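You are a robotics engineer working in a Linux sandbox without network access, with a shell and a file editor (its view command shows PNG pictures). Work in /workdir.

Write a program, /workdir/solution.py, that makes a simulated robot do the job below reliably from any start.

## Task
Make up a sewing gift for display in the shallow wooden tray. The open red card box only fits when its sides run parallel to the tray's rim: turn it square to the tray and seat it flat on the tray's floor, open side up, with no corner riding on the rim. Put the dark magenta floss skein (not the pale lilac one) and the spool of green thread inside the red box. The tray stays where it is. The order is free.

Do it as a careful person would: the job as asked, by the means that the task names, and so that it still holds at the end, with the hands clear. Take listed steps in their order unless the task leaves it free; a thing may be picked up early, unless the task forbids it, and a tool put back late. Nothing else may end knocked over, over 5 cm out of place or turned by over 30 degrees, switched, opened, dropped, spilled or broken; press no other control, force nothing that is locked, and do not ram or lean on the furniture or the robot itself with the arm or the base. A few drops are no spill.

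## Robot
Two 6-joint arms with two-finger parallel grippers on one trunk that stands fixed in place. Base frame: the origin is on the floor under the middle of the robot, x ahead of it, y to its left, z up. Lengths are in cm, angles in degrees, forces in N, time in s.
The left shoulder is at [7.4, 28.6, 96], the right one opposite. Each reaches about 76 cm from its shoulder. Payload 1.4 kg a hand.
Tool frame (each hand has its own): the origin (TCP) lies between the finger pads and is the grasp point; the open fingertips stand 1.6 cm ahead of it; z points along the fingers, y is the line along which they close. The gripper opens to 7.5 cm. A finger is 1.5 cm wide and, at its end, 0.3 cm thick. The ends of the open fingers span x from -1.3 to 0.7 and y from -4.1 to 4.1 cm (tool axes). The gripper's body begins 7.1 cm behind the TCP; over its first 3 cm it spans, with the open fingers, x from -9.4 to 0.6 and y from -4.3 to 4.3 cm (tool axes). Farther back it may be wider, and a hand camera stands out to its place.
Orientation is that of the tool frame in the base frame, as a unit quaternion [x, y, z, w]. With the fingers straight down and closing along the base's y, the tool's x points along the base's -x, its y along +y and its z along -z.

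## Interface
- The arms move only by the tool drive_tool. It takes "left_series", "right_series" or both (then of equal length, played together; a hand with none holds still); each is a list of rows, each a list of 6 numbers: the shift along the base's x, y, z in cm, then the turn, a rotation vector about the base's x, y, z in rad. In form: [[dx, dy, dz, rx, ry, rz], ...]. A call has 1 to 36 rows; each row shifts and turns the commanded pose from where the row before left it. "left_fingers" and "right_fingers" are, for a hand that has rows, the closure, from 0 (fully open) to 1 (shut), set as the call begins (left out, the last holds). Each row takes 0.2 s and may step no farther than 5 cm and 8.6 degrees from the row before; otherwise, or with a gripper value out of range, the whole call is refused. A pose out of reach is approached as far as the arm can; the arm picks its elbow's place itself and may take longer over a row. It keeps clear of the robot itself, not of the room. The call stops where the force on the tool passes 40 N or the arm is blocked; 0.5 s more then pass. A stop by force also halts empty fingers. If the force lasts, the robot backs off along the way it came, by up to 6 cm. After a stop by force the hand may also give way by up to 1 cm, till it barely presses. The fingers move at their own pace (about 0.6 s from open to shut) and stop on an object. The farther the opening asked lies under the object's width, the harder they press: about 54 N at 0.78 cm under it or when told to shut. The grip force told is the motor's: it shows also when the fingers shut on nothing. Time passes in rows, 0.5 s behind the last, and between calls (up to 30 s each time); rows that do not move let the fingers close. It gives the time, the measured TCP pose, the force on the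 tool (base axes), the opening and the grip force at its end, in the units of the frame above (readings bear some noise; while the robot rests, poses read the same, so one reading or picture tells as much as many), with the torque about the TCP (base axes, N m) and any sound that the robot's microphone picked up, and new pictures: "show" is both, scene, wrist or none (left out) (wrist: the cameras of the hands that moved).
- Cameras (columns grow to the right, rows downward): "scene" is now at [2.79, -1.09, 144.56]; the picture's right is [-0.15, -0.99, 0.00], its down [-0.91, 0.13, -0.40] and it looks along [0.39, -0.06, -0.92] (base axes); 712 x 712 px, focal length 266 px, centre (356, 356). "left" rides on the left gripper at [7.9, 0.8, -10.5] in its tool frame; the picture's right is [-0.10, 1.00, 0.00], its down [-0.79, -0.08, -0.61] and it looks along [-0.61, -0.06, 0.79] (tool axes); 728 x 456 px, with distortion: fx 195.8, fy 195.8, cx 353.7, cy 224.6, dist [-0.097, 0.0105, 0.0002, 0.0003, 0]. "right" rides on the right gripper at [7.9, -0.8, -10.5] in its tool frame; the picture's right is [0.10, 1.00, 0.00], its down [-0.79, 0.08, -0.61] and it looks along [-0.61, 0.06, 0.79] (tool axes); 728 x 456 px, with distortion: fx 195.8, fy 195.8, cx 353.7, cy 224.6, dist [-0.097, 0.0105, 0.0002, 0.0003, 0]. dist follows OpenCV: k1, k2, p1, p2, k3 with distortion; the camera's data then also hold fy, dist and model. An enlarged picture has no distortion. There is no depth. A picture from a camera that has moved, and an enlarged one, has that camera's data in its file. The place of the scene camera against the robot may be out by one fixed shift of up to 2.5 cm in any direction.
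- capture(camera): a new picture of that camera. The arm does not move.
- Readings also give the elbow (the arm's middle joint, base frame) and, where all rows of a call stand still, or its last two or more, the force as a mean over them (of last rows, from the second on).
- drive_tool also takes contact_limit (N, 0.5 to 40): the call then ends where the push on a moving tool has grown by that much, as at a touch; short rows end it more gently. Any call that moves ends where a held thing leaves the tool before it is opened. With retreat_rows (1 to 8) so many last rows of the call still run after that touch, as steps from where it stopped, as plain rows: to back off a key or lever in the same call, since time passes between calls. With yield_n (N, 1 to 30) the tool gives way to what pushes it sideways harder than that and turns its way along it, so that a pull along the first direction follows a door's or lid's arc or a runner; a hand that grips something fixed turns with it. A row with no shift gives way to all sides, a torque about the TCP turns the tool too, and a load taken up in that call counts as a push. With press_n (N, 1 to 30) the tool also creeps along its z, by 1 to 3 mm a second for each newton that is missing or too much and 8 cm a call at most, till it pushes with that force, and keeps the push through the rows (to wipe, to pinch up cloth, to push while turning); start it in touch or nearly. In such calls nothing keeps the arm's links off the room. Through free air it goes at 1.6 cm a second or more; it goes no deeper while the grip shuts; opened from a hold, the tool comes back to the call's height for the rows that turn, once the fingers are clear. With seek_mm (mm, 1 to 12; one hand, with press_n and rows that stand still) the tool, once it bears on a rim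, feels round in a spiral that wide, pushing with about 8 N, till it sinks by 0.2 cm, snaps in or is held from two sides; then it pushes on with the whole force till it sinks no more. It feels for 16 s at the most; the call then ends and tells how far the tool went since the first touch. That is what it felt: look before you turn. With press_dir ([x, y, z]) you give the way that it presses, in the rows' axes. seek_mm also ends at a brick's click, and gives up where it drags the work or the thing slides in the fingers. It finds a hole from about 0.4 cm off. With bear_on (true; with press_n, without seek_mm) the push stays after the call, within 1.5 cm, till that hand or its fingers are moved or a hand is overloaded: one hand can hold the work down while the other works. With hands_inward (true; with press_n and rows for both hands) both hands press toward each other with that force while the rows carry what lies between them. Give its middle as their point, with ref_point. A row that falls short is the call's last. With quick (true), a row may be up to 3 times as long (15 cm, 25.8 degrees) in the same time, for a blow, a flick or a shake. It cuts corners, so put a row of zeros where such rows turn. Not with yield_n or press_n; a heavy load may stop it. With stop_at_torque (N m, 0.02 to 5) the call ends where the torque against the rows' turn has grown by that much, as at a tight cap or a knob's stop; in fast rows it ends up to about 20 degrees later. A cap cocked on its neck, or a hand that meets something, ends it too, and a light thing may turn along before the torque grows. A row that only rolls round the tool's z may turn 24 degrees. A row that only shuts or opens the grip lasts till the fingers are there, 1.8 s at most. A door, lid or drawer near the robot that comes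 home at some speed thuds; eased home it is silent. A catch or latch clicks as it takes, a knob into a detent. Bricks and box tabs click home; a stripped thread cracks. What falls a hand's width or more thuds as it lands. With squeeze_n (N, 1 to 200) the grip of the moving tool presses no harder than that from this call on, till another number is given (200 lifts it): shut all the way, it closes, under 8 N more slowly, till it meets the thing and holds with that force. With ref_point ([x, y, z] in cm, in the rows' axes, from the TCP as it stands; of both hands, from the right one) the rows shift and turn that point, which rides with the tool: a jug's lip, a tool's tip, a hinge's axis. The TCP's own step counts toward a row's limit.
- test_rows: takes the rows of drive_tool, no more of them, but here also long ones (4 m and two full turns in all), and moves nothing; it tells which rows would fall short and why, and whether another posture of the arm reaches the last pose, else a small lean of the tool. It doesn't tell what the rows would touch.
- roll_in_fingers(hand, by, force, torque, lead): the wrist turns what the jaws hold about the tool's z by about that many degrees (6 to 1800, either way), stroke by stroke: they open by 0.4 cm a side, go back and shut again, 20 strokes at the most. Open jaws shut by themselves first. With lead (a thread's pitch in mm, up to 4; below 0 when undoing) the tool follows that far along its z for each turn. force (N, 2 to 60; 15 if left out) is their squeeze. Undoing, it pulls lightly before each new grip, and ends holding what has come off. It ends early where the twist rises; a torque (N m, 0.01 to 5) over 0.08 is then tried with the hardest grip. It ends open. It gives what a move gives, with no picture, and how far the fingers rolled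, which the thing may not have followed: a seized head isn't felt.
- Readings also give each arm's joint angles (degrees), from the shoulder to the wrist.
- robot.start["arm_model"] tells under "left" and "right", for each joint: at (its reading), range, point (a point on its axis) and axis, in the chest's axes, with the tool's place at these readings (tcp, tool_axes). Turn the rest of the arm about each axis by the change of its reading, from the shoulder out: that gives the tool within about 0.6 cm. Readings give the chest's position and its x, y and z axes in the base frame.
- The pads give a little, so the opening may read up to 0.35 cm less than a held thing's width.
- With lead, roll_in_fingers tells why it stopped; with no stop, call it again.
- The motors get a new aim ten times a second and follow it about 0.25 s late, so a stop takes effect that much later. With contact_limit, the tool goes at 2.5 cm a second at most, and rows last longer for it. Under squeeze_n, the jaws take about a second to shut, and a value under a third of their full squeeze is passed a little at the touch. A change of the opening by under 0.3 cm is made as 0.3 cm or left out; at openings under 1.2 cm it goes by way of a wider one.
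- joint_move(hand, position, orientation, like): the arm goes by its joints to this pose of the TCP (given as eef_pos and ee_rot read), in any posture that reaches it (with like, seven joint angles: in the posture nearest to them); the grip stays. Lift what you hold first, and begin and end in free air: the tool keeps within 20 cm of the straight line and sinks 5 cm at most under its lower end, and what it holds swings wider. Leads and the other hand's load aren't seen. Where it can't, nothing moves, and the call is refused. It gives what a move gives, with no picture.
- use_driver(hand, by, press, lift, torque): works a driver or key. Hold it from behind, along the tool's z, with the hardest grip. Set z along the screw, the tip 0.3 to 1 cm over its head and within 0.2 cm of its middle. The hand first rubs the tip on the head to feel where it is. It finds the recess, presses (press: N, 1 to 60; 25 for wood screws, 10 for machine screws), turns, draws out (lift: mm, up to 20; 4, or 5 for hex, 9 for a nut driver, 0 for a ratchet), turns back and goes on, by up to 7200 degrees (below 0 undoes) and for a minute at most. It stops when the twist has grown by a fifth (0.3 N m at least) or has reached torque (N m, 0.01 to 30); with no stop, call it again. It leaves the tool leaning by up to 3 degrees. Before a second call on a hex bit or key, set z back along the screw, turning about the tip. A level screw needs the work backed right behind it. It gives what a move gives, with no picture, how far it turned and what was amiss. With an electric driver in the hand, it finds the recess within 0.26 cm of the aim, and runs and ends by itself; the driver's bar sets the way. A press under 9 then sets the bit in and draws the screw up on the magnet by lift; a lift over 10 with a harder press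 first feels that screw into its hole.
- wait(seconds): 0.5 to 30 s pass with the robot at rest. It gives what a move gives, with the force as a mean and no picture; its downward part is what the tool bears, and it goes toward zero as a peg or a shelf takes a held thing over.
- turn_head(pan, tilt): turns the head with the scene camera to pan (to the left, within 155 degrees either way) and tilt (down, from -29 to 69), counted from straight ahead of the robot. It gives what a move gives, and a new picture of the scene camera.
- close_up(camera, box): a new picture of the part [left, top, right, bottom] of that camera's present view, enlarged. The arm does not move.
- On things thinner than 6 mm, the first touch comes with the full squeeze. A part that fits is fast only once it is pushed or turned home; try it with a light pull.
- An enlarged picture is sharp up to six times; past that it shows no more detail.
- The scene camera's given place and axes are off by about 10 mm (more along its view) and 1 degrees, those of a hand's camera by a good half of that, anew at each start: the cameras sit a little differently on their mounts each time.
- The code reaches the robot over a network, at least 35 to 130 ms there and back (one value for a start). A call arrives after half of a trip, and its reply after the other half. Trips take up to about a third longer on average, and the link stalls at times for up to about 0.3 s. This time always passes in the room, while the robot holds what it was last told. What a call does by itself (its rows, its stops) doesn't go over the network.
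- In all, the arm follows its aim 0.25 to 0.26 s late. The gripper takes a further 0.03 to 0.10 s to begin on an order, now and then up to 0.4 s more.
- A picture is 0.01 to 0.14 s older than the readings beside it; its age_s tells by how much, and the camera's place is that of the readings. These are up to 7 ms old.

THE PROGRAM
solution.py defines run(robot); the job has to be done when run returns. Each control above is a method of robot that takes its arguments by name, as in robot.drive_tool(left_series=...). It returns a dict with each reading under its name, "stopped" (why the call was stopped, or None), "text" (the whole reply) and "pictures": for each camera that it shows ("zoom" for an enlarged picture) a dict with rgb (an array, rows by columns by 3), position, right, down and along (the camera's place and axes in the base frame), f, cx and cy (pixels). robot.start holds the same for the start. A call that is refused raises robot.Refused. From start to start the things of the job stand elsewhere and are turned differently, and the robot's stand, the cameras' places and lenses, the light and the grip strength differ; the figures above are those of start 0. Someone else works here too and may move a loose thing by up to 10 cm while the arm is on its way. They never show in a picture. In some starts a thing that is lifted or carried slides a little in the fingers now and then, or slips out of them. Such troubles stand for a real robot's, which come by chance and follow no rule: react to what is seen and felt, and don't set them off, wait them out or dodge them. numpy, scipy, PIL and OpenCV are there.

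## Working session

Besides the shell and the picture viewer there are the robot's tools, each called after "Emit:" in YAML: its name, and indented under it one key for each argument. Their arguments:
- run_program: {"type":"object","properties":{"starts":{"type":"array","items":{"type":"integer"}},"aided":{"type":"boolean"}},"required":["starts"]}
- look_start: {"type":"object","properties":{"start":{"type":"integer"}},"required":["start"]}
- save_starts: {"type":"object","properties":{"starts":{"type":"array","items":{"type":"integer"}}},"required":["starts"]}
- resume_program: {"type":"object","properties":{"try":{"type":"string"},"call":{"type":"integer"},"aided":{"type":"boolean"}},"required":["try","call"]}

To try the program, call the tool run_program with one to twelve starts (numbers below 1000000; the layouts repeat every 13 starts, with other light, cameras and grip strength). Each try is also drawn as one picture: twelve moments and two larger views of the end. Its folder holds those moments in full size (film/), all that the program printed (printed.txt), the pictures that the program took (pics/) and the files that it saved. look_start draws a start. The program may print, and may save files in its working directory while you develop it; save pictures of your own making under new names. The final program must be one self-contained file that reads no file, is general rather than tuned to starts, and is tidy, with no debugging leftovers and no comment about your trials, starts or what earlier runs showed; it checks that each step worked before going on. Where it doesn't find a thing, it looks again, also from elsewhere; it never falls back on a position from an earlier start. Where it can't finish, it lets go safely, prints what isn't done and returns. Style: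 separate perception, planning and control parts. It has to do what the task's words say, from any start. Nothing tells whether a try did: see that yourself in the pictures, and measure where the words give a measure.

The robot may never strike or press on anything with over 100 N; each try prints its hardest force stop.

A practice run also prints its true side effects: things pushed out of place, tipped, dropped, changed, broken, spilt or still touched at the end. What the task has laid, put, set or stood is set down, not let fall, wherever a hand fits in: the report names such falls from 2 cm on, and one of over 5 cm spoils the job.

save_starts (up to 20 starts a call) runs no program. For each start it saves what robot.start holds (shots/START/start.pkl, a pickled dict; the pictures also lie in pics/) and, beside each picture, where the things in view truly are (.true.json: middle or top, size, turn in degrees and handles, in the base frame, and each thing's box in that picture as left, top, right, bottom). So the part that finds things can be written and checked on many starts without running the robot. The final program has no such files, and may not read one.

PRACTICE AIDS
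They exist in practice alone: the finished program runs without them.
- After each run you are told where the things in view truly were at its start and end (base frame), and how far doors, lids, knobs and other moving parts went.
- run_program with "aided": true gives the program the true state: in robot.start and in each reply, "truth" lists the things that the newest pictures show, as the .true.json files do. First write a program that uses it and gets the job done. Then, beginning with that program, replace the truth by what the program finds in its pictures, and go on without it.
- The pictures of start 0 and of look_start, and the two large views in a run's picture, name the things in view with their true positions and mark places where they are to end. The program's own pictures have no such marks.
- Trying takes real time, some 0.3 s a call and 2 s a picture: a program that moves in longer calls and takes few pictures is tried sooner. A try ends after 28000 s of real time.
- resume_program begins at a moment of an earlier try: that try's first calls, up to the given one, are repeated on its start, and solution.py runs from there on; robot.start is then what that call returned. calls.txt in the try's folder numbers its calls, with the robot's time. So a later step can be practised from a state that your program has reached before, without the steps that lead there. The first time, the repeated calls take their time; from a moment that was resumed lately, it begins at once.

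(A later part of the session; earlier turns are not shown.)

```bash
cd /workdir && cat dev/p3_find.py
```

```text
# ----------------------------------------------------------------------------
# Perception: finding the things
# ----------------------------------------------------------------------------

def blobs(mask, least):
    """The pixels of each patch of a mask that has at least so many, largest first."""
    count, labels, stats, _ = cv2.connectedComponentsWithStats((mask > 0.5).astype(np.uint8))
    large = sorted((k for k in range(1, count) if stats[k, 4] >= least), key=lambda k: -stats[k, 4])
    return [np.argwhere(labels == k)[:, ::-1] for k in large]


def in_work_area(points):
    """Whether points of the bench lie where a hand could get at them."""
    (near, far), (right, left) = WORK_AREA
    x, y = points[..., 0], points[..., 1]
    return (x > near) & (x < far) & (y > right) & (y < left)


def red_patches(view, least):
    """The pixels of the large red patches, largest first; a skein that lies across one does not part it."""
    red = view.colours["red"]
    joined = blobs(cv2.dilate(red + view.colours["magenta"], np.ones((3, 3))), least)
    patches = [patch[red[patch[:, 1], patch[:, 0]] > 0] for patch in joined]
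    return sorted((patch for patch in patches if len(patch) >= least), key=len, reverse=True)


def guess_box(view):
    """A rough pose of the box: the one whose corners span the same as the largest red patch on the bench."""
    angles = np.radians(np.arange(0, 360, 10))
    ways = np.stack([np.cos(angles), np.sin(angles)])
    for patch in red_patches(view, 400):
        depth = view.focal[0] * np.sqrt(BOX[0] * BOX[1] / len(patch))
        middle = carry(view.pose, view.rays(patch.mean(0))[0] * depth) - [0, 0, BOX[2] / 2]
        if not in_work_area(middle):
            continue
        extent = (patch @ ways).max(0) + 0.5

        def miss(step):
            span = (view.pixels(carry(shift(*middle) @ nudge(step), corners(BOX))) @ ways).max(0)
            return np.r_[span - extent, step[3:5] / 2]

        results = [least_squares(miss, [0, 0, 0, 0, 0, angle], max_nfev=25) for angle in range(-60, 91, 45)]
        return shift(*middle) @ nudge(min(results, key=lambda result: result.cost).x)
    return None


def visible_box(box, tray):
    """The box's outline, less what the tray's rim hides."""
    return behind(box_outline, inverse(tray) @ box, walls(TRAY + [0, 0, 0.15], TRAY_WALL))


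def visible_tray(tray, box):
    """The tray's outline, less what the box hides."""
    return behind(tray_outline, inverse(box) @ tray, [corners(BOX + [0.3, 0.3, 0.15])[[0, -1]]])


def fit_box(view, guess, doubt, search, tray=None):
    return fit_outline(view, box_outline if tray is None else visible_box(guess, tray), guess, doubt, search)


def track_box(view, guess, tray=None):
    """The fit of the held box. With few edges in sight, it has slid only if that fits clearly better."""
    near = fit_box(view, guess, [0.7, 1, 1, 8, 4, 3], 25, tray)
    if near.good(80, 0.8):
        return near
    best = fit_box(view, guess, [0.03, 0.03, 0.03, 0.2, 0.2, 0.2], 3, tray)
    for fit in (near, fit_box(view, guess, [2, 3, 3, 25, 10, 10], 60, tray)):
        if fit.matched > 1.15 * best.matched + 2:
            best = fit
    return best


def fit_tray(view, guess, doubt, search, box):
    return fit_outline(view, visible_tray(guess, box), guess, doubt, search)


def rim_score(shade, wood, size, scale):
    """For each pixel of a plan view, how much an upright rectangle round it looks like a wooden rim."""
    score = 1.0
    for k in (0, 1):
        length = round((size[1 - k] - 2 * TRAY_WALL) * scale)
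        window = (length // 2, 1) if k == 0 else (1, length // 2)
        edge = cv2.blur(np.roll(shade, 1, k) - np.roll(shade, -1, k), window)
        edge = cv2.blur(np.minimum(np.sqrt(cv2.transform(edge * edge, np.ones((1, 3)))), 0.4), window)
        rim = cv2.blur(cv2.blur(wood, window), window)
        for side in (-1, 1):
            outer, middle, inner = (round(side * scale * (size[k] / 2 - part * RIM_WIDTH)) for part in (0.1, 0.5, 0.9))
            score = score * (np.roll(edge, outer, k) + np.roll(edge, inner, k)) * np.roll(rim, middle, k) ** 2
    return score


def guess_trays(view, bench, count=3):
    """Likely poses of the tray, from plan views at the rim's height turned every way."""
    scale, half = 5.0, np.linalg.norm(np.diff(WORK_AREA)) / 2
    steps = np.arange(-half, half, 1 / scale)
    grid = np.stack(np.meshgrid(steps, steps, 0.0, indexing="ij"), -1)[:, :, 0]
    points = grid + [*WORK_AREA.mean(1), bench + RIM_HEIGHT]
    pixels = view.pixels(points)
    shade = np.log(sample(view.smooth, pixels) + 25)
    layers = (3 * shade - 2 * shade.mean(2, keepdims=True), sample(view.colours["wood"], pixels),
              in_work_area(points).astype(np.float32))
    found = []
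    for angle in np.arange(0, 90, 2.5):
        turning = cv2.getRotationMatrix2D((half * scale, half * scale), -angle, 1)
        shade, wood, area = (cv2.warpAffine(layer, turning, (len(steps),) * 2) for layer in layers)
        for quarter in (0, 1):
            score = area * rim_score(shade, wood, TRAY[[quarter, 1 - quarter]], scale)
            best = np.unravel_index(score.argmax(), score.shape)
            pose = shift(*WORK_AREA.mean(1), bench) @ turn(z=angle) @ shift(*grid[best]) @ turn(z=90 * quarter)
            found.append((score[best], pose))
    poses = []
    for _, pose in sorted(found, key=lambda item: -item[0]):
        if all(np.linalg.norm(pose[:2, 3] - other[:2, 3]) > 1.5
               or abs(wrap(heading(pose) - heading(other), 180)) > 8 for other in poses):
            poses.append(pose)
    return poses[:count]


def guess_spools(view, bench):
    """Where green patches of the thread's size are."""
    places = []
    for patch in blobs(view.colours["green"], 12):
        points = view.on_plane(patch, bench + SPOOL_RADIUS)
        place = points.mean(0)
        if in_work_area(place) and 0.9 < np.linalg.norm(points - place, axis=1).max() < 5:
            places.append(place)
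    return places


def lying_spool(middle, angle):
    return shift(*middle) @ turn(z=angle) @ turn(y=90) @ shift(z=-SPOOL_HEIGHT / 2)


def fit_spool(view, place, floor):
    """Fit the spool near a place, standing on the floor's height or else lying on it."""
    pixel = view.pixels(place)[None]
    search = 1.0 * view.focal[0] / np.linalg.norm(place - view.pose[:3, 3])
    foot = shift(*view.on_plane(pixel, floor + 1.3)[0, :2], floor)
    standing = fit_outline(view, spool_outline, foot, [2, 2, 0.2, 1, 1, 0.1], search)
    if standing.good(28, 0.7):
        return standing
    middle = view.on_plane(pixel, floor + SPOOL_RADIUS)[0]
    lying = [fit_outline(view, spool_outline, lying_spool(middle, angle), [0.2, 2, 2, 20, 2, 0.1], search)
             for angle in range(0, 180, 20)]
    return best_fit([standing, *lying])


def magenta_pixels(view):
    mask = cv2.morphologyEx(view.colours["magenta"], cv2.MORPH_OPEN, np.ones((2, 2)), anchor=(0, 0))
    return np.concatenate([np.zeros((0, 2), int), *blobs(mask, 6)])


def strand(points):
    """The two ends of a level row of points, and the share of the points that lie in the row."""
    near = np.ones(len(points), bool)
    for width in (2.0, 1.2, 1.0):
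        middle = points[near].mean(0)
        way = np.linalg.svd(points[near] - middle, full_matrices=False)[2][0]
        across = np.abs((points - middle)[:, :2] @ [-way[1], way[0]])
        near = across <= max(width, np.percentile(across, 30))
    return middle + np.outer(np.percentile((points[near] - middle) @ way, [0.2, 99.8]), way), near.mean()


def skein_between(first, second):
    """The skein's pose with its axis from one point to another."""
    way = second - first
    angles = np.degrees([np.arctan2(way[1], way[0]), np.arcsin(unit(way)[2])])
    return shift(*(first + second) / 2) @ turn(z=angles[0]) @ turn(y=-angles[1]) @ shift(z=-SKEIN_HEIGHT / 2)


def rest_skein(scene):
    """The lowest pose of the skein that passes over all rims and lies in line with its sightings."""
    ((eye, ends), *others), best = scene.sightings, None
    tops = np.vstack([carry(scene.poses[name], SURFACES[name]) for name in ("tray", "box")])
    for rises in product(np.arange(0, 9, 0.4), repeat=2):
        points = ends + (eye - ends) * (np.array(rises) / (eye - ends)[:, 2])[:, None]
        pose, length = skein_between(*points), np.linalg.norm(points[1] - points[0])
        x, y, z = carry(inverse(pose), tops).T
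        depth = z[(np.abs(x) < length / 2 - 0.5) & (np.abs(y) < 0.4)].max(initial=0)
        misses = [np.linalg.norm(np.cross(point - other, unit(seen - other)), axis=1).min()
                  for point, (other, seen) in product(points, others)]
        cost = sum(rises) + 20 * depth + 1.5 * np.sum(np.square(misses)) + 2 * max(length - SKEIN_LENGTH - 0.5, 0)
        if best is None or cost < best[0]:
            best = cost, pose
    return best[1]


def orient_skein(view, pose):
    """Of the skein's two senses, the one that has its white label in the right place."""
    def whiteness(pose):
        label = carry(pose, [[x, 0, SKEIN_HEIGHT / 2] for x in SKEIN_LABEL])
        return sample(view.smooth, view.pixels(label)).min(1).sum()

    return max(pose, pose @ turn(z=180), key=whiteness)


def find_skein(view, scene):
    """The pose of the long row of deep magenta in the work area, or None; pale lilac is passed over."""
    pixels = magenta_pixels(view)
    if len(pixels) < 30:
        return None
    points = view.on_plane(pixels, scene.bench + SKEIN_HEIGHT / 2)
    near = in_work_area(points)
    points, colours = points[near], view.smooth[pixels[near, 1], pixels[near, 0]]
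    cells = np.round(2 * (points[:, :2] - WORK_AREA[:, 0])).astype(int)
    grid = np.zeros(cells.max(0, initial=0) + 1, bool)
    grid[tuple(cells.T)] = True
    groups = ndimage.label(ndimage.maximum_filter(grid, 10))[0][tuple(cells.T)]
    for group in np.argsort(-np.bincount(groups))[:3]:
        chosen = groups == group
        if chosen.sum() >= 30 and np.median(colours[chosen] @ [0.5, -MAGENTA_DEPTH, 0.5]) > 0:
            ends, straight = strand(points[chosen])
            if 0.6 < np.linalg.norm(ends[1] - ends[0]) / SKEIN_LENGTH < 1.5 and straight > 0.8:
                scene.sightings.append((view.pose[:3, 3], ends))
                return orient_skein(view, rest_skein(scene))
    return None


def track_skein(view, guess):
    """The skein's pose in the plane of a guess, or None.

    Its place along its length is told by the end nearer to the camera, if that end is in the picture.
    """
    pixels = magenta_pixels(view)
    if len(pixels) < 40:
        return None
    local = copy(view)
    local.pose = inverse(guess) @ view.pose
    points = local.on_plane(pixels, SKEIN_HEIGHT / 2)
    points = points[(np.abs(points[:, 0]) < SKEIN_LENGTH / 2 + 4) & (np.abs(points[:, 1]) < 3.5)]
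    if len(points) < 40:
        return None
    ends = strand(points)[0]
    ends = ends[np.argsort(ends[:, 0])]
    length, pose = np.linalg.norm(ends[1] - ends[0]), skein_between(*ends)
    if length < 4:
        return None
    toward = np.sign(carry(inverse(pose), local.pose[:3, 3])[0])
    in_sight = view.shows(view.pixels(carry(guess, [0.55 * toward * SKEIN_LENGTH, 0, 0])))
    return guess @ pose @ shift(toward * (length - SKEIN_LENGTH) / 2 if in_sight else inverse(pose)[0, 3])


def find_spool(view, scene):
    """The pose of the spool of green thread, or None."""
    fit = best_fit([fit_spool(view, place, scene.floor(place)) for place in guess_spools(view, scene.bench)[:3]])
    return fit.pose if fit.good(18, 0.45) else None


def track_spool(view, guess):
    """The pose of the spool that rests near a guess in the same attitude, or None."""
    middle = carry(guess, [0, 0, SPOOL_HEIGHT / 2])
    ways = [(place - middle)[:2] for place in guess_spools(view, middle[2] - SPOOL_HEIGHT / 2)]
    doubt = [0.2, 1, 1, 10, 0.1, 0.1] if is_lying(guess) else [1, 1, 0.3, 0.1, 0.1, 0.1]
    fit = best_fit([fit_outline(view, spool_outline, shift(*way) @ guess, doubt, 16)
                    for way in [np.zeros(2), *ways] if np.linalg.norm(way) < 5])
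    return fit.pose if fit.good(12, 0.35) else None


def camera_from_fingers(views, camera, opening):
    """The hand camera's pose in the tool frame, put right by where it sees the fingertips, or None.

    The views have different backgrounds, so the fingers are what is dark in all of them.
    """
    light = np.max([view.smooth for view in views], axis=(0, 3)).astype(np.uint8)
    mask = cv2.threshold(light, 0, 1, cv2.THRESH_BINARY_INV | cv2.THRESH_OTSU)[1]
    fingers = blobs(cv2.morphologyEx(mask, cv2.MORPH_OPEN, np.ones((3, 3))), 3000)
    if len(fingers) != 2:
        return None
    tips = []
    for finger in fingers:
        rays = views[0].rays(finger) @ camera[:3, :3].T
        rise = np.arctan2(rays[:, 2], -rays[:, 0])
        tip = unit(rays[rise > rise.max() - 0.004]).mean(0)
        tips.append(tip / np.hypot(tip[0], tip[2]))
    first, second = sorted(tips, key=lambda tip: tip[1])
    distance = (opening + 2 * FINGER_CORNER[1]) / (second[1] - first[1])
    better = camera.copy()
    better[:3, 3] = FINGER_CORNER * [1, 0, 1] - distance * (first + second) / 2
    askew = distance * np.linalg.norm((second - first)[[0, 2]])
    return better if askew < 0.25 and np.linalg.norm(better[:3, 3] - camera[:3, 3]) < 3.5 else None


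# ----------------------------------------------------------------------------
# Perception: the whole scene
# ----------------------------------------------------------------------------

@dataclass
class Scene:
    """The bench's height, the turn that levelled the camera, and the poses of the things that were found."""
    bench: float
    levelling: np.ndarray
    poses: dict
    sightings: list = field(default_factory=list)  # of the skein: an eye, and points in line with the two ends

    def within(self, name, points, margin=0.0):
        """Whether all the points lie over the tray or the box."""
        local = carry(inverse(self.poses[name]), points)
        return bool(np.all(np.abs(local[..., :2]) < {"tray": TRAY, "box": BOX}[name][:2] / 2 + margin))

    def floor(self, point):
        """The height of what a thing stands on at this point."""
        if self.within("box", point):
            return self.poses["box"][2, 3] + BOX_WALL
        return self.bench + TRAY_FLOOR * self.within("tray", point)

    def propped(self, name):
        """Whether the thing is a skein that rests on a rim, with air under its middle."""
        middle = self.poses[name][:3, 3]
        return name == "skein" and middle[2] > self.floor(middle) + 0.5

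    def in_box(self, name):
        """Whether the skein or the spool lies between the box's walls and down on its floor."""
        if name not in self.poses:
            return False
        axis = {"skein": [[x, 0, SKEIN_HEIGHT / 2] for x in (-0.4 * SKEIN_LENGTH, 0.4 * SKEIN_LENGTH)],
                "spool": [[0, 0, SPOOL_HEIGHT / 2]]}[name]
        points = carry(self.poses[name], axis)
        heights = carry(inverse(self.poses["box"]), points)[:, 2]
        return self.within("box", points) and heights.max() < {"skein": 2.0, "spool": BOX[2]}[name]

    def seated(self, slack=0.65):
        """Whether the box is square within the tray's rim, with no corner higher than `slack` over the floor."""
        box = inverse(self.poses["tray"]) @ self.poses["box"]
        foot = corners(BOX * [1, 1, 0])
        return (box[2, 2] > 0 and carry(box, foot)[:, 2].max() < TRAY_FLOOR + slack
                and self.within("tray", carry(self.poses["box"], foot), -0.1))

    def unfinished(self):
        """The things that are not in their place, in the order in which to take them."""
        loose = [name for name in ("skein", "spool") if not self.in_box(name)]
        if self.seated():
            return loose
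        in_tray = [name for name in loose if name in self.poses and self.within("tray", self.poses[name][:3, 3], 1)]
        return in_tray + ["box"] + [name for name in loose if name not in in_tray]


def find_box(plain, zoom):
    """A first fit of the box, with the enlarged view that it was made in; None if it does not show."""
    guess = guess_box(plain)
    if guess is None:
        return None, None
    view = zoom(plain, guess[:3, 3], 16)
    fit = fit_box(view, guess, [5, 5, 5, 8, 8, 10], 30)
    return (fit.pose if fit.good(35, 0.4) else None), view


def settle_box(view, box, tray):
    """The box's best fit by a known tray, whose rim and shadow can mislead a first fit."""
    eye, top = carry(inverse(tray), [view.pose[:3, 3], carry(box, [0, 0, BOX[2]])])
    top += (eye - top) * (TRAY_FLOOR + BOX[2] - top[2]) / (eye - top)[2]
    flat = tray @ shift(*top) @ turn(z=heading(inverse(tray) @ box)) @ shift(z=-BOX[2])
    fits = [fit_box(view, guess, [0.4, 0.4, 0.5, 1.5, 1.5, 1.5], None, tray) for guess in (box, flat)]
    fits.append(fit_box(view, box, [5, 5, 5, 8, 8, 10], 30, tray))
    return fit_box(view, best_fit(fits).pose, [2, 2, 2, 4, 4, 4], 3, tray)


def find_tray(view, box, last, doubt):
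    """A rough pose of the tray: under the box, where the last scene had it, or wherever a rim shows."""
    def fits(guesses):
        return [fit_tray(view, guess, [1, 1, *doubt, 4], 4, box) for guess in guesses]

    bench = last.bench if last else box[2, 3]
    fit = best_fit(fits([level(box, bench)] + ([last.poses["tray"]] if last else [])))
    if not fit.good(50, 0.75):
        fit = best_fit([fit, *fits(guess_trays(view, bench))])
    return fit.pose if fit.good(30, 0.5) else None


def find_loose(view, scene):
    """Add to the scene what it lacks of the skein and the spool, as far as the view shows them."""
    for name, find in (("skein", find_skein), ("spool", find_spool)):
        pose = None if name in scene.poses else find(view, scene)
        if pose is not None:
            scene.poses[name] = pose


def find_box_and_tray(plain, zoom, last):
    """The poses of the box and the tray and a view of the whole work area, or None.

    `zoom(plain, point, reach)` gives an enlarged view of what lies round a point.
    """
    box, near_box = find_box(plain, zoom)
    if box is None:
        return None
    doubt = [0.1, 0.2, 0.2] if last else [0.7, 1.5, 1.5]
    wide = zoom(plain, np.r_[WORK_AREA.mean(1), box[2, 3]], 56)
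    guess = find_tray(wide, box, last, doubt)
    if guess is None:
        return None
    near_tray = near_box if np.linalg.norm((guess - box)[:2, 3]) < 3 else zoom(plain, guess[:3, 3], 16)
    tray = fit_tray(near_tray, guess, [0.5, 0.5, *doubt, 2], None, box)
    box = settle_box(near_box, box, tray.pose)
    return (box.pose, tray.pose, wide) if tray.good(30, 0.5) and box.good(35, 0.6) else None


def find_bench(plain, zoom):
    """A first scene, or None. The camera's pose is only roughly known, so it is turned till the bench is level."""
    found = find_box_and_tray(plain, zoom, None)
    if found is None:
        return None
    box, tray, _ = found
    on_bench = lean(inverse(tray) @ box) < 3 and np.linalg.norm((box - tray)[:2, 3]) > BOX[1]
    ground = box if on_bench else tray
    pivot = shift(*ground[:3, 3])
    levelling = pivot @ turn(*np.degrees(np.cross(ground[:3, 2], [0, 0, 1]))) @ inverse(pivot)
    return Scene(ground[2, 3], levelling, {"tray": level(tray, ground[2, 3])})


def survey(plain, zoom, last=None):
    """The scene as a camera shows it, or None; the bench is taken over from a last survey from the same spot."""
    last = last or find_bench(plain, zoom)
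    if last is None:
        return None
    plain.pose = last.levelling @ plain.pose
    found = find_box_and_tray(plain, zoom, last)
    if found is None:
        return None
    box, tray, wide = found
    scene = Scene(last.bench, last.levelling, {"tray": level(tray, last.bench), "box": box})
    find_loose(wide, scene)
    return scene
```

```bash
cd /workdir && cat dev/p4_arm.py dev/p5_plan.py
```

```text
# ----------------------------------------------------------------------------
# Planning: the arm
# ----------------------------------------------------------------------------

def tool_pose(point, facing=0.0, tilt=0.0, roll=0.0):
    """The tool pointing down, its camera looking along `facing`, its fingers tilted that way."""
    return shift(*point) @ turn(z=facing) @ turn(x=roll) @ turn(y=180 - tilt)


def row(before, after):
    """The row that takes the tool from one pose to another."""
    return [*(after - before)[:3, 3], *np.radians(step_of(after @ inverse(before))[3:])]


class Arm:
    """Kinematics of an arm: a swivel, three hinges in one plane, a wrist yaw and a roll."""

    def __init__(self, model, chest):
        used = [i for i, axis in enumerate(model["axis"]) if np.any(axis)]
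        self.points = np.array(model["point"])[used] + chest
        self.axes = unit(np.array(model["axis"])[used])
        self.limits = np.array(model["range"])[used] - np.array(model["at"])[used, None]
        self.home = shift(*(np.array(model["tcp"]) + chest))
        self.home[:3, :3] = Rotation.from_matrix(np.transpose(model["tool_axes"])).as_matrix()
        points, axes = self.points, self.axes
        along = np.linalg.lstsq(np.column_stack([axes[4], -axes[5]]), points[5] - points[4], rcond=None)[0]
        wrist = points[4] + along[0] * axes[4]
        self.wrist = carry(inverse(self.home), wrist)
        self.shoulder = np.linalg.norm((points[1] - points[0])[:2])
        self.links = np.linalg.norm([points[2] - points[1], points[3] - points[2], wrist - points[3]], axis=1)
        side = axes[1] * np.sign(np.cross(wrist - points[0], axes[1])[2])
        self.signs = np.sign([axes[0, 2], axes[1] @ side, axes[2] @ side, axes[3] @ side,
                              axes[4] @ np.cross(self.home[:3, 2], side), axes[5] @ self.home[:3, 2]])
        self.at_home = self.solve(self.home)[0]

    def solve(self, poses):
        """The six angles of tool poses, and how much more the elbow could stretch."""
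        upper, fore, last = self.links
        wrist = poses[..., :3, :3] @ self.wrist + poses[..., :3, 3]
        x, y = wrist[..., 0] - self.points[0, 0], wrist[..., 1] - self.points[0, 1]
        swivel = np.arctan2(y, x)
        side = np.stack([-np.sin(swivel), np.cos(swivel), 0 * swivel], -1)
        tool_x, tool_y, tool_z = (poses[..., :3, k] for k in range(3))
        dip = np.arctan2(-tool_z[..., 2], tool_z[..., 0] * np.cos(swivel) + tool_z[..., 1] * np.sin(swivel))
        out = np.hypot(x, y) - self.shoulder - last * np.cos(dip)
        up = wrist[..., 2] - self.points[1, 2] + last * np.sin(dip)
        span = np.hypot(out, up)
        elbow = np.arccos(np.clip((span ** 2 - upper ** 2 - fore ** 2) / (2 * upper * fore), -1, 1))
        lift = -np.arctan2(up, out) - np.arctan2(fore * np.sin(elbow), upper + fore * np.cos(elbow))
        yaw = np.arcsin(np.clip(np.sum(tool_z * side, -1), -1, 1))
        roll = np.arctan2(np.sum(tool_x * side, -1), np.sum(tool_y * side, -1))
        return np.degrees(np.stack([swivel, lift, elbow, dip - lift - elbow, yaw, roll], -1)), upper + fore - span

    def room(self, poses):
        """How far tool poses are within reach and clear of the trunk, in cm; four degrees of a joint count as one."""
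        angles, stretch = self.solve(poses)
        joints = self.signs * (angles - self.at_home)
        spare = np.minimum(joints - self.limits[:, 0], self.limits[:, 1] - joints).min(-1)
        ahead = poses[..., 0, :3] @ HAND_CAMERA + poses[..., 0, 3] - TRUNK_FRONT
        return np.minimum(np.minimum(stretch, spare / 4), ahead)

    def roll(self, poses):
        """The last joint's turn at tool poses."""
        angles = self.solve(poses)[0][..., 5].reshape(-1, 1)
        turns = np.tile(np.eye(4), (len(angles), 1, 1))
        turns[:, :3, :3] = Rotation.from_rotvec(angles * [0, 0, 1], degrees=True).as_matrix()
        return turns.reshape(poses.shape)

    def turned(self, pose, turns):
        """The tool's pose after small turns of the joints."""
        slope = slopes(lambda step: self.solve(pose @ nudge(step))[0])
        return pose @ nudge(np.linalg.lstsq(slope, turns, rcond=None)[0])

    def swivel(self, point):
        return np.degrees(np.arctan2(*(point[:2] - self.points[0, :2])[::-1]))

    def facing(self, pose):
        """The way that the tool faces, counted so that the wrist can turn from any one to any other."""
        swivel = self.swivel(pose[:3, 3])
        return swivel + wrap(heading(pose @ turn(z=90)) - 90 - swivel)

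    def path(self, start, end, pace):
        """Tool poses that ease from one pose to another, about `pace` cm apart."""
        first, last = self.facing(start), self.facing(end)
        slant = turn(z=-first) @ shift(*-start[:3, 3]) @ start
        change = step_of(turn(z=-last) @ end @ inverse(slant))[3:]
        way = end[:3, 3] - start[:3, 3]
        angle = abs(last - first) + np.linalg.norm(change)
        count = max(2, int(np.ceil(max(np.linalg.norm(way) / pace, angle / min(5, 3 * pace)))))
        parts = np.linspace(0, 1, count + 1)
        return np.array([shift(*(start[:3, 3] + part * way)) @ turn(z=first + part * (last - first))
                         @ turn(*(part * change)) @ slant for part in parts ** 2 * (3 - 2 * parts)])


# ----------------------------------------------------------------------------
# Planning: grips and goals
# ----------------------------------------------------------------------------

@dataclass
class Plan:
    """Which hand takes a thing, the tool's pose in the thing's frame, and the thing's poses at its goal."""
    hand: "Hand"
    grip: np.ndarray
    stages: np.ndarray
    cost: float

    @property
    def goal(self):
        return self.stages[-1]


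def surface(scene, names):
    """Points on those of the named things that were found."""
    return np.vstack([carry(scene.poses[name], SURFACES[name]) for name in names if name in scene.poses]
                     + [np.zeros((1, 3))])


def hand_spheres(openings):
    """Centres and radii of spheres that cover the fingers at these openings, the gripper's body and the camera."""
    along, across = np.array([-0.39, 0, -0.92]), np.array([0.92, 0, -0.39])
    fingers = [FINGER_END + back * along + edge * (0.45 + 0.18 * back) * across + [0, side * (opening / 2 + 0.2), 0]
               for back, edge, side, opening in product((0.3, 1.4, 2.6, 4.0, 5.5), (-1, 1), (-1, 1), openings)]
    body = [(x, y, -9.3) for x, y in product((-1.6, -7.2), (-2.1, 2.1))] + [HAND_CAMERA]
    return np.array(fingers + body), np.array([0.3] * len(fingers) + [3.0] * len(body))


def shortfall(value, least, ample):
    """A cost that is nil from `ample` up, rises to four at `least` and is infinite below."""
    return np.where(value < least, np.inf, 4 * (np.maximum(ample - value, 0) / (ample - least)) ** 2)


def strain(hand, tools, openings, obstacles, bench):
    """How ill tool poses suit a hand, by its reach and by its distance from the obstacles."""
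    room = np.minimum(hand.room(tools), hand.room(raised(tools, HOVER)))
    cost = 2 * shortfall(room, 0.6, 3.5)
    centres, radii = hand_spheres(openings)
    within = np.isfinite(cost)
    points = centres @ np.swapaxes(tools[within][:, :3, :3], 1, 2) + tools[within][:, None, :3, 3]
    gap = (cKDTree(obstacles).query(points, distance_upper_bound=5)[0] - radii).min(1, initial=9)
    height = (points[..., 2] - radii)[:, radii > 1].min(1, initial=bench + 9) - bench
    cost[within] += 2 * shortfall(gap, 0.1, 1.3) + shortfall(height, 1.2, 3.5)
    return cost


def grip_at(end, facing, tilt, roll=0.0):
    """The tool's pose that has the fingers' ends at this point."""
    return tool_pose(end, facing, tilt, roll) @ shift(*-FINGER_END)


def resting(name, pose):
    """The level frame under a thing, with x along it if it lies."""
    if name == "spool" and is_lying(pose):
        middle = carry(pose, [0, 0, SPOOL_HEIGHT / 2])
        return shift(*middle[:2], middle[2] - SPOOL_RADIUS) @ turn(z=heading(pose @ turn(y=-90)))
    return pose


def list_grips(name, scene):
    """The ways to take a thing, as tool poses in its frame, and how little each is liked."""
    pose, tilts = scene.poses[name], np.arange(5, 36, 5)
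    if name == "box":
        options = [(grip_at((end * (BOX[0] - BOX_WALL) / 2, along, BOX[2] - BOX_BITE), facing, tilt),
                    (along / 4) ** 2 + ((tilt - 20) / 12) ** 2)
                   for end, facing, along, tilt in product((-1, 1), (-90, 90), range(-4, 5, 2), tilts)]
    elif name == "skein":
        options = [(grip_at((along, 0, -SKEIN_BITE * scene.propped(name)), facing, tilt, roll),
                    (along / 2) ** 2 + ((tilt - 20) / 12) ** 2 + (roll / 12) ** 2)
                   for facing, along, tilt, roll in product((0, 180), SKEIN_GRIPS, tilts, range(-30, 31, 10))]
    elif is_lying(pose):
        options = [(grip_at((0, 0, 0.4), facing, tilt, roll), ((tilt - 20) / 12) ** 2 + (roll / 12) ** 2)
                   for facing, tilt, roll in product((0, 180), tilts, range(-20, 21, 10))]
    else:
        options = [(grip_at((0, 0, SPOOL_BITE), facing, tilt), ((tilt - 20) / 12) ** 2)
                   for facing, tilt in product(range(0, 360, 15), tilts)]
    grips, costs = map(np.array, zip(*options))
    return inverse(pose) @ resting(name, pose) @ grips, costs


def entering(low, angle, gap, rise):
    """The box's pose against its seat while it goes in, tipped about its long bottom edge on side `low`.

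    That edge is `rise` above the tray's floor, and the wall over it stands `gap` off the rim.
    """
    leaning = max(TRAY[2] - TRAY_FLOOR - rise, 0) * np.tan(np.radians(angle))
    edge = TRAY[1] / 2 - TRAY_WALL - gap - leaning
    return shift(0, low * edge, rise) @ turn(x=-low * angle) @ shift(y=-low * BOX[1] / 2)


def diagonals(box):
    """The four ways in which the skein fits on the box's floor."""
    return [box @ shift(z=BOX_WALL) @ turn(z=angle) for angle in (DIAGONAL, -DIAGONAL, 180 + DIAGONAL, 180 - DIAGONAL)]


def free_spots(scene):
    """The roomiest spot in each quarter of the box's floor, beside the skein or the place kept for it."""
    box = scene.poses["box"]
    skein = scene.poses["skein"] if scene.in_box("skein") else diagonals(box)[0]
    taken = cKDTree(np.vstack([SURFACES["box"], carry(inverse(box) @ skein, SURFACES["skein"])])[:, :2])
    quarter = np.array(list(product(np.arange(0, BOX[0] / 2, 0.25), np.arange(0, BOX[1] / 2, 0.25))))
    spots = [quarter * signs for signs in product((-1, 1), (-1, 1))]
    free = [taken.query(points)[0] for points in spots]
    return [box @ shift(*points[room.argmax()], BOX_WALL)
            for points, room in zip(spots, free) if room.max() > SPOOL_RADIUS + 1.2]


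def list_goals(name, scene):
    """Where the task wants a thing: for each choice its poses on the way in, the last being final."""
    if name == "box":
        seats = [scene.poses["tray"] @ shift(z=TRAY_FLOOR) @ turn(z=angle) for angle in (0, 180)]
        return np.array([[seat @ entering(low, TIPPING, 1.0, 0.7), seat] for seat, low in product(seats, (-1, 1))])
    if name == "skein":
        axis = shift(z=SKEIN_HEIGHT / 2)
        return np.array([[pose @ axis @ turn(x=roll) @ inverse(axis)]
                         for pose, roll in product(diagonals(scene.poses["box"]), (0, -10, 10, -20, 20))])
    attitude = inverse(resting(name, scene.poses[name])) @ scene.poses[name]
    return np.array([[spot @ turn(z=angle) @ attitude] for spot, angle in product(free_spots(scene), range(0, 360, 15))])


def plan_move(name, scene, hands):
    """The easiest hand, grip and goal for taking a thing to its place."""
    pose, goals, plans = scene.poses[name], list_goals(name, scene), []
    if not len(goals):
        raise Trouble(f"there is no room for the {name}")
    others = [other for other in SURFACES if other != name]
    at_pick = surface(scene, others)
    at_goal = surface(scene, [other for other in others if (name, other) != ("box", "tray")])
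    loose = cKDTree(surface(scene, [other for other in others if name != "box" and other in ("skein", "spool")]))
    gaps = np.array([loose.query(carry(goal[-1], SURFACES[name]))[0].min() for goal in goals])
    swings = np.array([step_of(goal[-1] @ inverse(pose))[3:] for goal in goals])
    goal_costs = shortfall(gaps, 0.3, 1.2) + np.sum((swings / [20, 20, 120]) ** 2, 1)
    grips, liking = list_grips(name, scene)
    take, leave = OPENINGS[name]
    for hand in hands:
        picking = liking + strain(hand, pose @ grips, np.linspace(0.3, take, 4), at_pick, scene.bench)
        best = np.argsort(picking)[:150]
        placing = strain(hand, goals[:, :, None] @ grips[best], [leave], at_goal, scene.bench).max(1)
        costs = goal_costs[:, None] + placing + picking[best]
        goal, grip = np.unravel_index(costs.argmin(), costs.shape)
        plans.append(Plan(hand, grips[best[grip]], goals[goal], costs.min()))
    plan = min(plans, key=lambda plan: plan.cost)
    if not np.isfinite(plan.cost):
        raise Trouble(f"no hand can take the {name} to its place")
    return plan


def vantage(hand, point):
    """A pose within reach, high over the bench, from which the hand's camera has a free view of a point."""
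    tilts = np.arange(0, 61, 5)
    poses = np.array([tool_pose(point, hand.arm.swivel(point), tilt) @ shift(-2.5, 0, -VANTAGE / np.cos(np.radians(tilt)))
                      for tilt in tilts])
    return poses[np.argmax(np.minimum(hand.room(poses), 3) - np.abs(tilts - 15) / 50)]


def carrying_height(name, scene, start, end):
    """How high a thing's origin has to be for it to pass over all that lies near its way."""
    way = cKDTree(np.linspace(start[:2, 3], end[:2, 3], 40))
    points = surface(scene, [other for other in SURFACES if other != name])
    near = way.query(points[:, :2])[0] < np.linalg.norm(SURFACES[name][:, :2], axis=1).max() + 3
    droop = max(start[2, 3] - carry(start, SURFACES[name])[:, 2].min(), SKEIN_TAIL * (name == "skein"))
    return max(points[near, 2].max(initial=scene.bench) + droop, start[2, 3], end[2, 3]) + HEADROOM[name]
```

```bash
cd /workdir && sed -n 1,330p dev/p6_control.py
```

```text
# ----------------------------------------------------------------------------
# Control: the cameras and the hands
# ----------------------------------------------------------------------------

class Camera:
    def __init__(self, robot, name):
        self.robot, self.name = robot, name

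    def look(self):
        return View(self.robot.capture(camera=self.name)["pictures"][self.name])

    def close_up(self, middle, half):
        box = [float(edge) for edge in (*(middle - half), *(middle + half))]
        return View(self.robot.close_up(camera=self.name, box=box)["pictures"]["zoom"])

    def zoom(self, plain, point, reach):
        """An enlarged view of what lies within reach of a point in the camera's present view."""
        half = reach * plain.focal[0] / np.linalg.norm(point - plain.pose[:3, 3])
        if half > plain.size.min() / 2:
            return copy(plain)
        view = self.close_up(np.clip(plain.pixels(point), half, plain.size - half), half)
        view.pose = plain.pose @ inverse(plain.told) @ view.told
        return view


class Head(Camera):
    def __init__(self, robot):
        super().__init__(robot, "scene")
        self.last = None
        robot.turn_head(pan=0, tilt=HEAD_TILT)

    def survey(self):
        scene = survey(self.look(), self.zoom, self.last)
        self.last = scene or self.last
        return scene


class Hand(Camera):
    """An arm with its gripper and camera.

    Its readings are off by a shift in the world and by a bend in the wrist. These two
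    errors are learnt anew whenever its camera sights a thing of known pose.
    """

    def __init__(self, robot, side):
        super().__init__(robot, side)
        self.outward = 1 if side == "left" else -1
        self.arm = Arm(robot.start["arm_model"][side], np.array(robot.start["chest position"]))
        self.errors = np.eye(4), np.eye(4)
        self.camera_error = np.eye(4)
        self.trail = np.zeros(6)  # how far each joint is taken to trail its command
        self.held = None          # the pose of the held thing in the tool frame
        self.taken = None         # the reading at which it was taken
        self.note(robot.start)

    def note(self, reply):
        self.reading = shift(*reply[f"{self.name}_eef_pos"])
        self.reading[:3, :3] = Rotation.from_quat(reply[f"{self.name}_ee_rot"]).as_matrix()
        self.opening = reply[f"{self.name}_gripper_width"]
        self.borne = reply[f"{self.name}_contact_force"][2]

    def bend(self, readings):
        """The wrist's error in the tool frame; it does not roll with the tool."""
        roll = self.arm.roll(readings)
        return inverse(roll) @ self.errors[1] @ roll

    def as_true(self, reading):
        return self.errors[0] @ reading @ self.bend(reading)

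    def as_read(self, poses):
        readings = shifted = inverse(self.errors[0]) @ poses
        for _ in range(2):
            readings = shifted @ inverse(self.bend(readings))
        return readings

    @property
    def pose(self):
        return self.as_true(self.reading)

    def room(self, poses):
        return self.arm.room(self.as_read(poses))

    def look(self):
        view = super().look()
        view.pose = self.pose @ self.camera_error @ inverse(self.reading) @ view.told
        return view

    def learn(self, view, correction):
        """Take it that the hand, and its view with it, truly lies where the correction moves it."""
        tool, roll, bend = correction @ self.pose, self.arm.roll(self.reading), np.eye(4)
        bend[:3, :3] = self.reading[:3, :3].T @ tool[:3, :3]
        self.errors = shift(*(tool - self.reading)[:3, 3]), roll @ bend @ inverse(roll)
        view.pose = correction @ view.pose

    def find_camera(self):
        """Measure where the camera sits by the fingertips, seen against several parts of the bench."""
        tips = View(self.robot.start["pictures"][self.name]).pixels(carry(self.reading, FINGER_CORNER))
        views = []
        for x, y in ((42, 30), (38, 42), (38, 52), (34, 38), (42, 20)):
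            self.go(tool_pose((x, self.outward * y, 92)), opening=FULL_OPENING)
            views.append(self.close_up(tips, np.array([100, 55])))
            told = inverse(self.reading) @ views[-1].told
            found = camera_from_fingers(views, told, self.opening) if len(views) >= 3 else None
            if found is not None:
                self.camera_error = found @ inverse(told)
                return

    def drive(self, rows, opening=None, **options):
        if opening is not None:
            options[f"{self.name}_fingers"] = 1 - opening / FULL_OPENING
        for first in range(0, len(rows), 36):
            try:
                reply = self.robot.drive_tool(**{f"{self.name}_series": rows[first:first + 36]}, **options)
            except self.robot.Refused as refusal:
                raise Trouble(f"a move of the {self.name} hand was refused: {refusal}") from refusal
            self.note(reply)
            if reply["stopped"]:
                self.trail = np.zeros(6)
                raise Trouble(f"the {self.name} hand was stopped: {reply['stopped']}")

    def go(self, reading, pace=3.0, **options):
        """Move till the readings show a pose, and tell how far each joint fell short.

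        A first row takes up the friction of the joints that turn back.
        """
        path = self.arm.path(self.reading, reading, pace)
        angles = self.arm.solve(path)[0]
        turns = wrap(np.diff(angles, axis=0))
        lead = np.clip(self.trail + 8 * turns.sum(0), -FRICTION, FRICTION) - self.trail
        for step in (lead, *turns):
            self.trail = np.clip(self.trail + step, -FRICTION, FRICTION)
        rows = [row(self.reading, self.arm.turned(self.reading, lead)), *map(row, path, path[1:]), STILL]
        self.drive(rows, **options)
        return wrap(angles[-1] - self.arm.solve(self.reading)[0])

    def move(self, pose, pace=3.0, **options):
        return self.go(self.as_read(pose), pace, **options)

    def relax(self, short):
        """Take back what the joints fell short, so that a blocked hand stops pushing and does not spring."""
        self.drive([row(self.reading, self.arm.turned(self.reading, -short / 4))] * 4 + [STILL])

    def place(self, pose, within=0.2):
        """Move gently, and then make up for what the soft joints fall short."""
        short = np.zeros(6)
        for _ in range(3):
            miss = step_of(inverse(self.pose) @ pose)
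            if np.linalg.norm(miss[:3]) < within and np.linalg.norm(miss[3:]) < 4 * within:
                return
            short += self.move(pose, 0.6, contact_limit=GUARD)
        missed = np.linalg.norm((self.pose - pose)[:3, 3])
        wound_up = np.linalg.norm((self.arm.turned(self.reading, short) - self.reading)[:3, 3])
        if missed > 0.25 and wound_up > 0.8:
            self.relax(short)
        if missed > 1.5:
            raise Trouble(f"the {self.name} hand does not get where it should")

    def touch_down(self, pose, beyond=0.8):
        """Sink on to a pose in short steps till something bears the hand, at most `beyond` below it."""
        short, stalls = np.zeros(6), 0
        if self.pose[2, 3] > pose[2, 3] + 1.2:
            short += self.move(raised(pose, 0.7), 0.5, contact_limit=GUARD)
        while self.pose[2, 3] > pose[2, 3] - beyond + 0.2:
            before = self.pose[2, 3]
            short += self.move(raised(pose, before - 0.5 - pose[2, 3]), 0.25, contact_limit=GUARD)
            stalls = stalls + 1 if self.pose[2, 3] > before - 0.2 else 0
            if stalls and (self.borne > 3.0 or stalls > 3):
                return self.relax(short)

    def set_fingers(self, opening, **options):
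        self.drive([STILL] * 6, opening, **options)

    def park(self):
        """Stand aside, out of the head camera's way."""
        with suppress(Trouble):
            self.go(tool_pose((30, 43 * self.outward, 98), -40 * self.outward, 35), opening=FULL_OPENING)


# ----------------------------------------------------------------------------
# Control: keeping the hand and the things in sight
# ----------------------------------------------------------------------------

def check_unmoved(name, seen, known, distance=3.0):
    change = step_of(inverse(known) @ seen)
    if np.linalg.norm(change[:3]) > distance or (name != "spool" and abs(change[5]) > 10):
        raise Trouble(f"the {name} is no longer where it was")


def take_bearings(hand, scene):
    """Learn the hand's errors, however large, from a look down on the box."""
    box = scene.poses["box"]
    hand.move(vantage(hand, box[:3, 3]))
    seen, view = find_box(hand.look(), hand.zoom)
    if seen is not None:
        seen = seen @ turn(z=180 * (seen[:3, 0] @ box[:3, 0] < 0))
        fit = settle_box(view, seen, seen @ inverse(box) @ scene.poses["tray"])
    if seen is None or not fit.good(35, 0.6):
        raise Trouble(f"the {hand.name} hand's camera does not show the box")
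    check_unmoved("box", fit.pose, box, 7.0)
    hand.learn(view, box @ inverse(fit.pose))


def sight_box(hand, scene):
    """Learn the hand's errors from a close look at the box, which must be where it was."""
    view, box = hand.look(), scene.poses["box"]
    fit = best_fit([fit_box(view, box, [2, 2, 0.7, 1.5, 1.5, 5], search, scene.poses["tray"]) for search in (10, 35)])
    if not (fit.good(35, 0.5) or fit.good(22, 0.65)):
        raise Trouble("the box does not show where it was")
    check_unmoved("box", fit.pose, box)
    hand.learn(view, box @ inverse(fit.pose))
    return view


def sight_tray(hand, scene):
    """Learn the hand's errors from a look at the empty tray."""
    view, tray = hand.look(), scene.poses["tray"]
    for spread in ((0,), (-1.5, 0, 1.5)):
        fit = best_fit([fit_tray(view, tray @ shift(x, y), [0.6, 0.6, 0.5, 1, 1, 1], None, scene.poses["box"])
                        for x, y in product(spread, spread)])
        if fit.good(50, 0.7):
            break
    if not fit.good(35, 0.55):
        raise Trouble("the tray does not show where it was")
    hand.learn(view, tray @ inverse(fit.pose))


def sight_skein(hand, scene):
    """Take a second view of a skein that is propped up, since one does not tell which way it slopes."""
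    hand.move(vantage(hand, scene.poses["skein"][:3, 3]))
    seen = find_skein(hand.look(), scene)
    if seen is not None:
        scene.poses["skein"] = seen


def see_loose(name, view, guess):
    """The pose of the skein or the spool that rests near a guess."""
    seen = (track_skein if name == "skein" else track_spool)(view, guess)
    if seen is None:
        raise Trouble(f"the {name} does not show where it was")
    check_unmoved(name, seen, guess)
    return seen


def pinches(hand, box):
    """Whether the fingers' ends are on an end wall of a box with this pose."""
    x, y, z = np.abs(carry(inverse(box) @ hand.pose, FINGER_END))
    return abs(x - BOX[0] / 2) < 1.5 and y < BOX[1] / 2 + 0.5 and z < BOX[2] + 0.5


def see_held(name, hand, view, tray=None):
    """Measure anew how the thing sits in the fingers."""
    guess = hand.pose @ hand.held
    if name == "box":
        fit = track_box(view, guess, tray)
        seen = fit.pose if fit.good(25, 0.55) and pinches(hand, fit.pose) else None
    elif name == "skein":
        seen = track_skein(view, guess)
    else:
        fit = fit_outline(view, spool_outline, guess, [0.5, 0.5, 0.5, 0.1, 0.1, 0.1], 12)
        seen = fit.pose if fit.good(10, 0.3) else None
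    if hand.opening < LEAST_WIDTH[name] or (seen is None and name == "box"):
        raise Trouble(f"the {name} is not in the hand as it should be")
    if seen is not None:
        hand.held = inverse(hand.pose) @ seen


def see_box_over_tray(hand, scene):
    """Measure the held box and, as far as it shows, the tray under it; the tray's fit is returned."""
    view = hand.look()
    see_held("box", hand, view, scene.poses["tray"])
    scene.poses["box"] = hand.pose @ hand.held
    fit = fit_tray(view, scene.poses["tray"], [0.7, 0.7, 0.05, 0.15, 0.15, 1.5], None, scene.poses["box"])
    if fit.good(15, 0.5):
        scene.poses["tray"] = fit.pose
    return fit


# ----------------------------------------------------------------------------
# Control: the steps
# ----------------------------------------------------------------------------

def take(name, plan, scene):
    """Come down on a thing, looking at it at every stage, and shut the fingers on it."""
    hand, pose, propped = plan.hand, scene.poses[name], scene.propped(name)
    hand.move(raised(pose @ plan.grip, HOVER + 2), opening=OPENINGS[name][0])
    for height in (4.0, 2.0 if name == "skein" else 0.0, None):
        if name == "box":
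            sight_box(hand, scene)
        else:
            pose = scene.poses[name] = see_loose(name, hand.look(), pose)
        if height is not None:
            hand.place(raised(pose @ plan.grip, height))
    if name == "skein" and not propped:
        hand.touch_down(pose @ plan.grip, 1.3)
        if abs(hand.pose[2, 1]) > 0.08:  # in a rolled hand, the lower finger rises off the bench as it closes
            hand.set_fingers(SKEIN_SNUG)
            hand.touch_down(hand.pose, 1.0)
        pose = raised(pose, (hand.pose - pose @ plan.grip)[2, 3])
    else:
        hand.place(pose @ plan.grip)
    hand.held, hand.taken = inverse(hand.pose) @ pose, hand.reading
    hand.set_fingers(0.0, squeeze_n=SQUEEZE[name])
    if hand.opening < LEAST_WIDTH[name]:
        raise Trouble(f"the fingers missed the {name}")


def bring(name, plan, scene, goal, errors=None):
    """Lift the held thing, see that it came along, and carry it level to above its goal."""
    hand = plan.hand
    start = hand.pose @ hand.held
    height = carrying_height(name, scene, start, goal)
    hand.place(raised(start, height - start[2, 3]) @ inverse(hand.held), 0.4)
    see_held(name, hand, hand.look())
    hand.errors = errors or hand.errors
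    hand.move(raised(goal, height - goal[2, 3]) @ inverse(hand.held), 1.5)


def let_go(name, hand):
    hand.held = None
    hand.set_fingers(OPENINGS[name][1], squeeze_n=200)


def still_holds(name, hand):
    """Whether the thing is still between the fingers; the box's wall is too thin to be felt there."""
    if name != "box":
        return hand.opening >= LEAST_WIDTH[name]
    fit = track_box(hand.look(), hand.pose @ hand.held)
    return not fit.good(25, 0.55) or pinches(hand, fit.pose)
```

```bash
cd /workdir && sed -n 331,800p dev/p6_control.py
```

```text
def put_back(name, hand, scene):
    """Set what the hand still holds down where it was taken."""
    origin = hand.as_true(hand.taken)
    if np.linalg.norm((hand.pose - origin)[:2, 3]) > 2:
        height = max(hand.pose[2, 3], scene.bench + SPOOL_HEIGHT + 2 + (origin[2, 3] - scene.bench))
        hand.move(raised(hand.pose, height - hand.pose[2, 3]), 0.7)
        hand.move(raised(origin, height - origin[2, 3]), 1.5)
    hand.touch_down(origin)


def withdraw(name, hand, scene):
    """Leave the hand empty and parked, whatever state a step has left it in."""
    if hand.held is not None:
        with suppress(Trouble):
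            if still_holds(name, hand):
                put_back(name, hand, scene)
        with suppress(Trouble):
            let_go(name, hand)
    if hand.pose[2, 3] < scene.bench + 10:
        with suppress(Trouble):
            hand.move(raised(hand.pose, scene.bench + 12 - hand.pose[2, 3]), 0.8)
    hand.park()


def seat_box(plan, scene):
    """Put one long edge of the box into the tray, slide it up to the rim and lower the other edge."""
    hand = plan.hand
    seat = inverse(scene.poses["tray"]) @ plan.goal @ shift(x=-0.3 * np.sign(plan.grip[0, 3]))
    low = np.sign((inverse(plan.goal) @ plan.stages[0])[1, 2])
    at_box, at_tray = hand.errors, None
    if not scene.within("tray", scene.poses["box"][:3, 3], 4.0):
        for pose in (vantage(hand, plan.goal[:3, 3]), *(raised(plan.goal @ plan.grip, HOVER + more) for more in (3, -1))):
            hand.move(pose)
            sight_tray(hand, scene)
        hand.move(raised(hand.pose, 4))
        at_tray, hand.errors = hand.errors, at_box
    take("box", plan, scene)
    bring("box", plan, scene, plan.goal @ shift(y=-low), at_tray)
    if see_box_over_tray(hand, scene).share < 0.3:
        raise Trouble("the tray does not show under the box")

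    def target(angle, gap, rise):
        return scene.poses["tray"] @ seat @ entering(low, angle, gap, rise) @ inverse(hand.held)

    for push in (0.0, 0.2, 0.4):
        for slant in ((TIPPING, 1.0, 2.8), (TIPPING, 0.8, 0.7), (TIPPING, 0.1, 0.7),
                      (6, -push, 0.6), (3, 0.1 - push, 0.5)):
            hand.place(target(*slant), 0.12)
            see_box_over_tray(hand, scene)
        hand.touch_down(target(0, 0.1, 0))
        see_box_over_tray(hand, scene)
        if scene.seated(1.0):
            return let_go("box", hand)
        hand.place(raised(hand.pose, 2.5), 0.4)
        see_box_over_tray(hand, scene)
    raise Trouble("the box does not go down into the tray")


def put_in_box(name, plan, scene):
    hand = plan.hand
    take(name, plan, scene)
    bring(name, plan, scene, plan.goal)
    for height in (BOX[2] + 0.7, 1.8):
        see_held(name, hand, sight_box(hand, scene))
        hand.place(raised(plan.goal, height) @ inverse(hand.held))
    hand.touch_down(plan.goal @ inverse(hand.held))
    let_go(name, hand)


def look_round(head, hands):
    """Survey the bench by the head, and look for what that misses from over the bench with each hand."""
    scene = head.survey() or head.survey()
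    for hand, y in product(hands, (12, 38)):
        if scene and len(scene.poses) == len(SURFACES):
            break
        with suppress(Trouble):
            if scene:
                take_bearings(hand, scene)
            hand.move(tool_pose((44, y * hand.outward, 100), 0, 20))
            scene = scene or survey(hand.look(), hand.zoom)
            if scene:
                find_loose(hand.look(), scene)
        hand.park()
    return scene


def move_thing(name, scene, hands):
    """One go at taking a thing to its place; the hand ends empty and parked."""
    hand = plan_move(name, scene, hands).hand
    try:
        take_bearings(hand, scene)
        if scene.propped(name):
            sight_skein(hand, scene)
        plan = plan_move(name, scene, [hand])
        if name == "box":
            seat_box(plan, scene)
        else:
            put_in_box(name, plan, scene)
    finally:
        withdraw(name, hand, scene)


def run(robot):
    head, hands = Head(robot), [Hand(robot, side) for side in ("left", "right")]
    for hand in hands:
        with suppress(Trouble):
            hand.find_camera()
        hand.park()
    goes = Counter()
    while True:
        scene = look_round(head, hands)
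        if scene is None:
            print("Not done: the red box or the wooden tray was not found.")
            return
        unfinished = scene.unfinished()
        name = next((name for name in unfinished if name in scene.poses and goes[name] < GOES), None)
        if name is None:
            break
        goes[name] += 1
        try:
            move_thing(name, scene, hands)
        except Trouble as trouble:
            print(f"Trouble with the {name}: {trouble}. Looking again.")
    for name in unfinished:
        print(f"Not done: {TASKS[name]}" + ("." if name in scene.poses else "; it was not found."))
    if not unfinished:
        print("Done: the box is seated in the tray, with the skein and the spool in it.")
```

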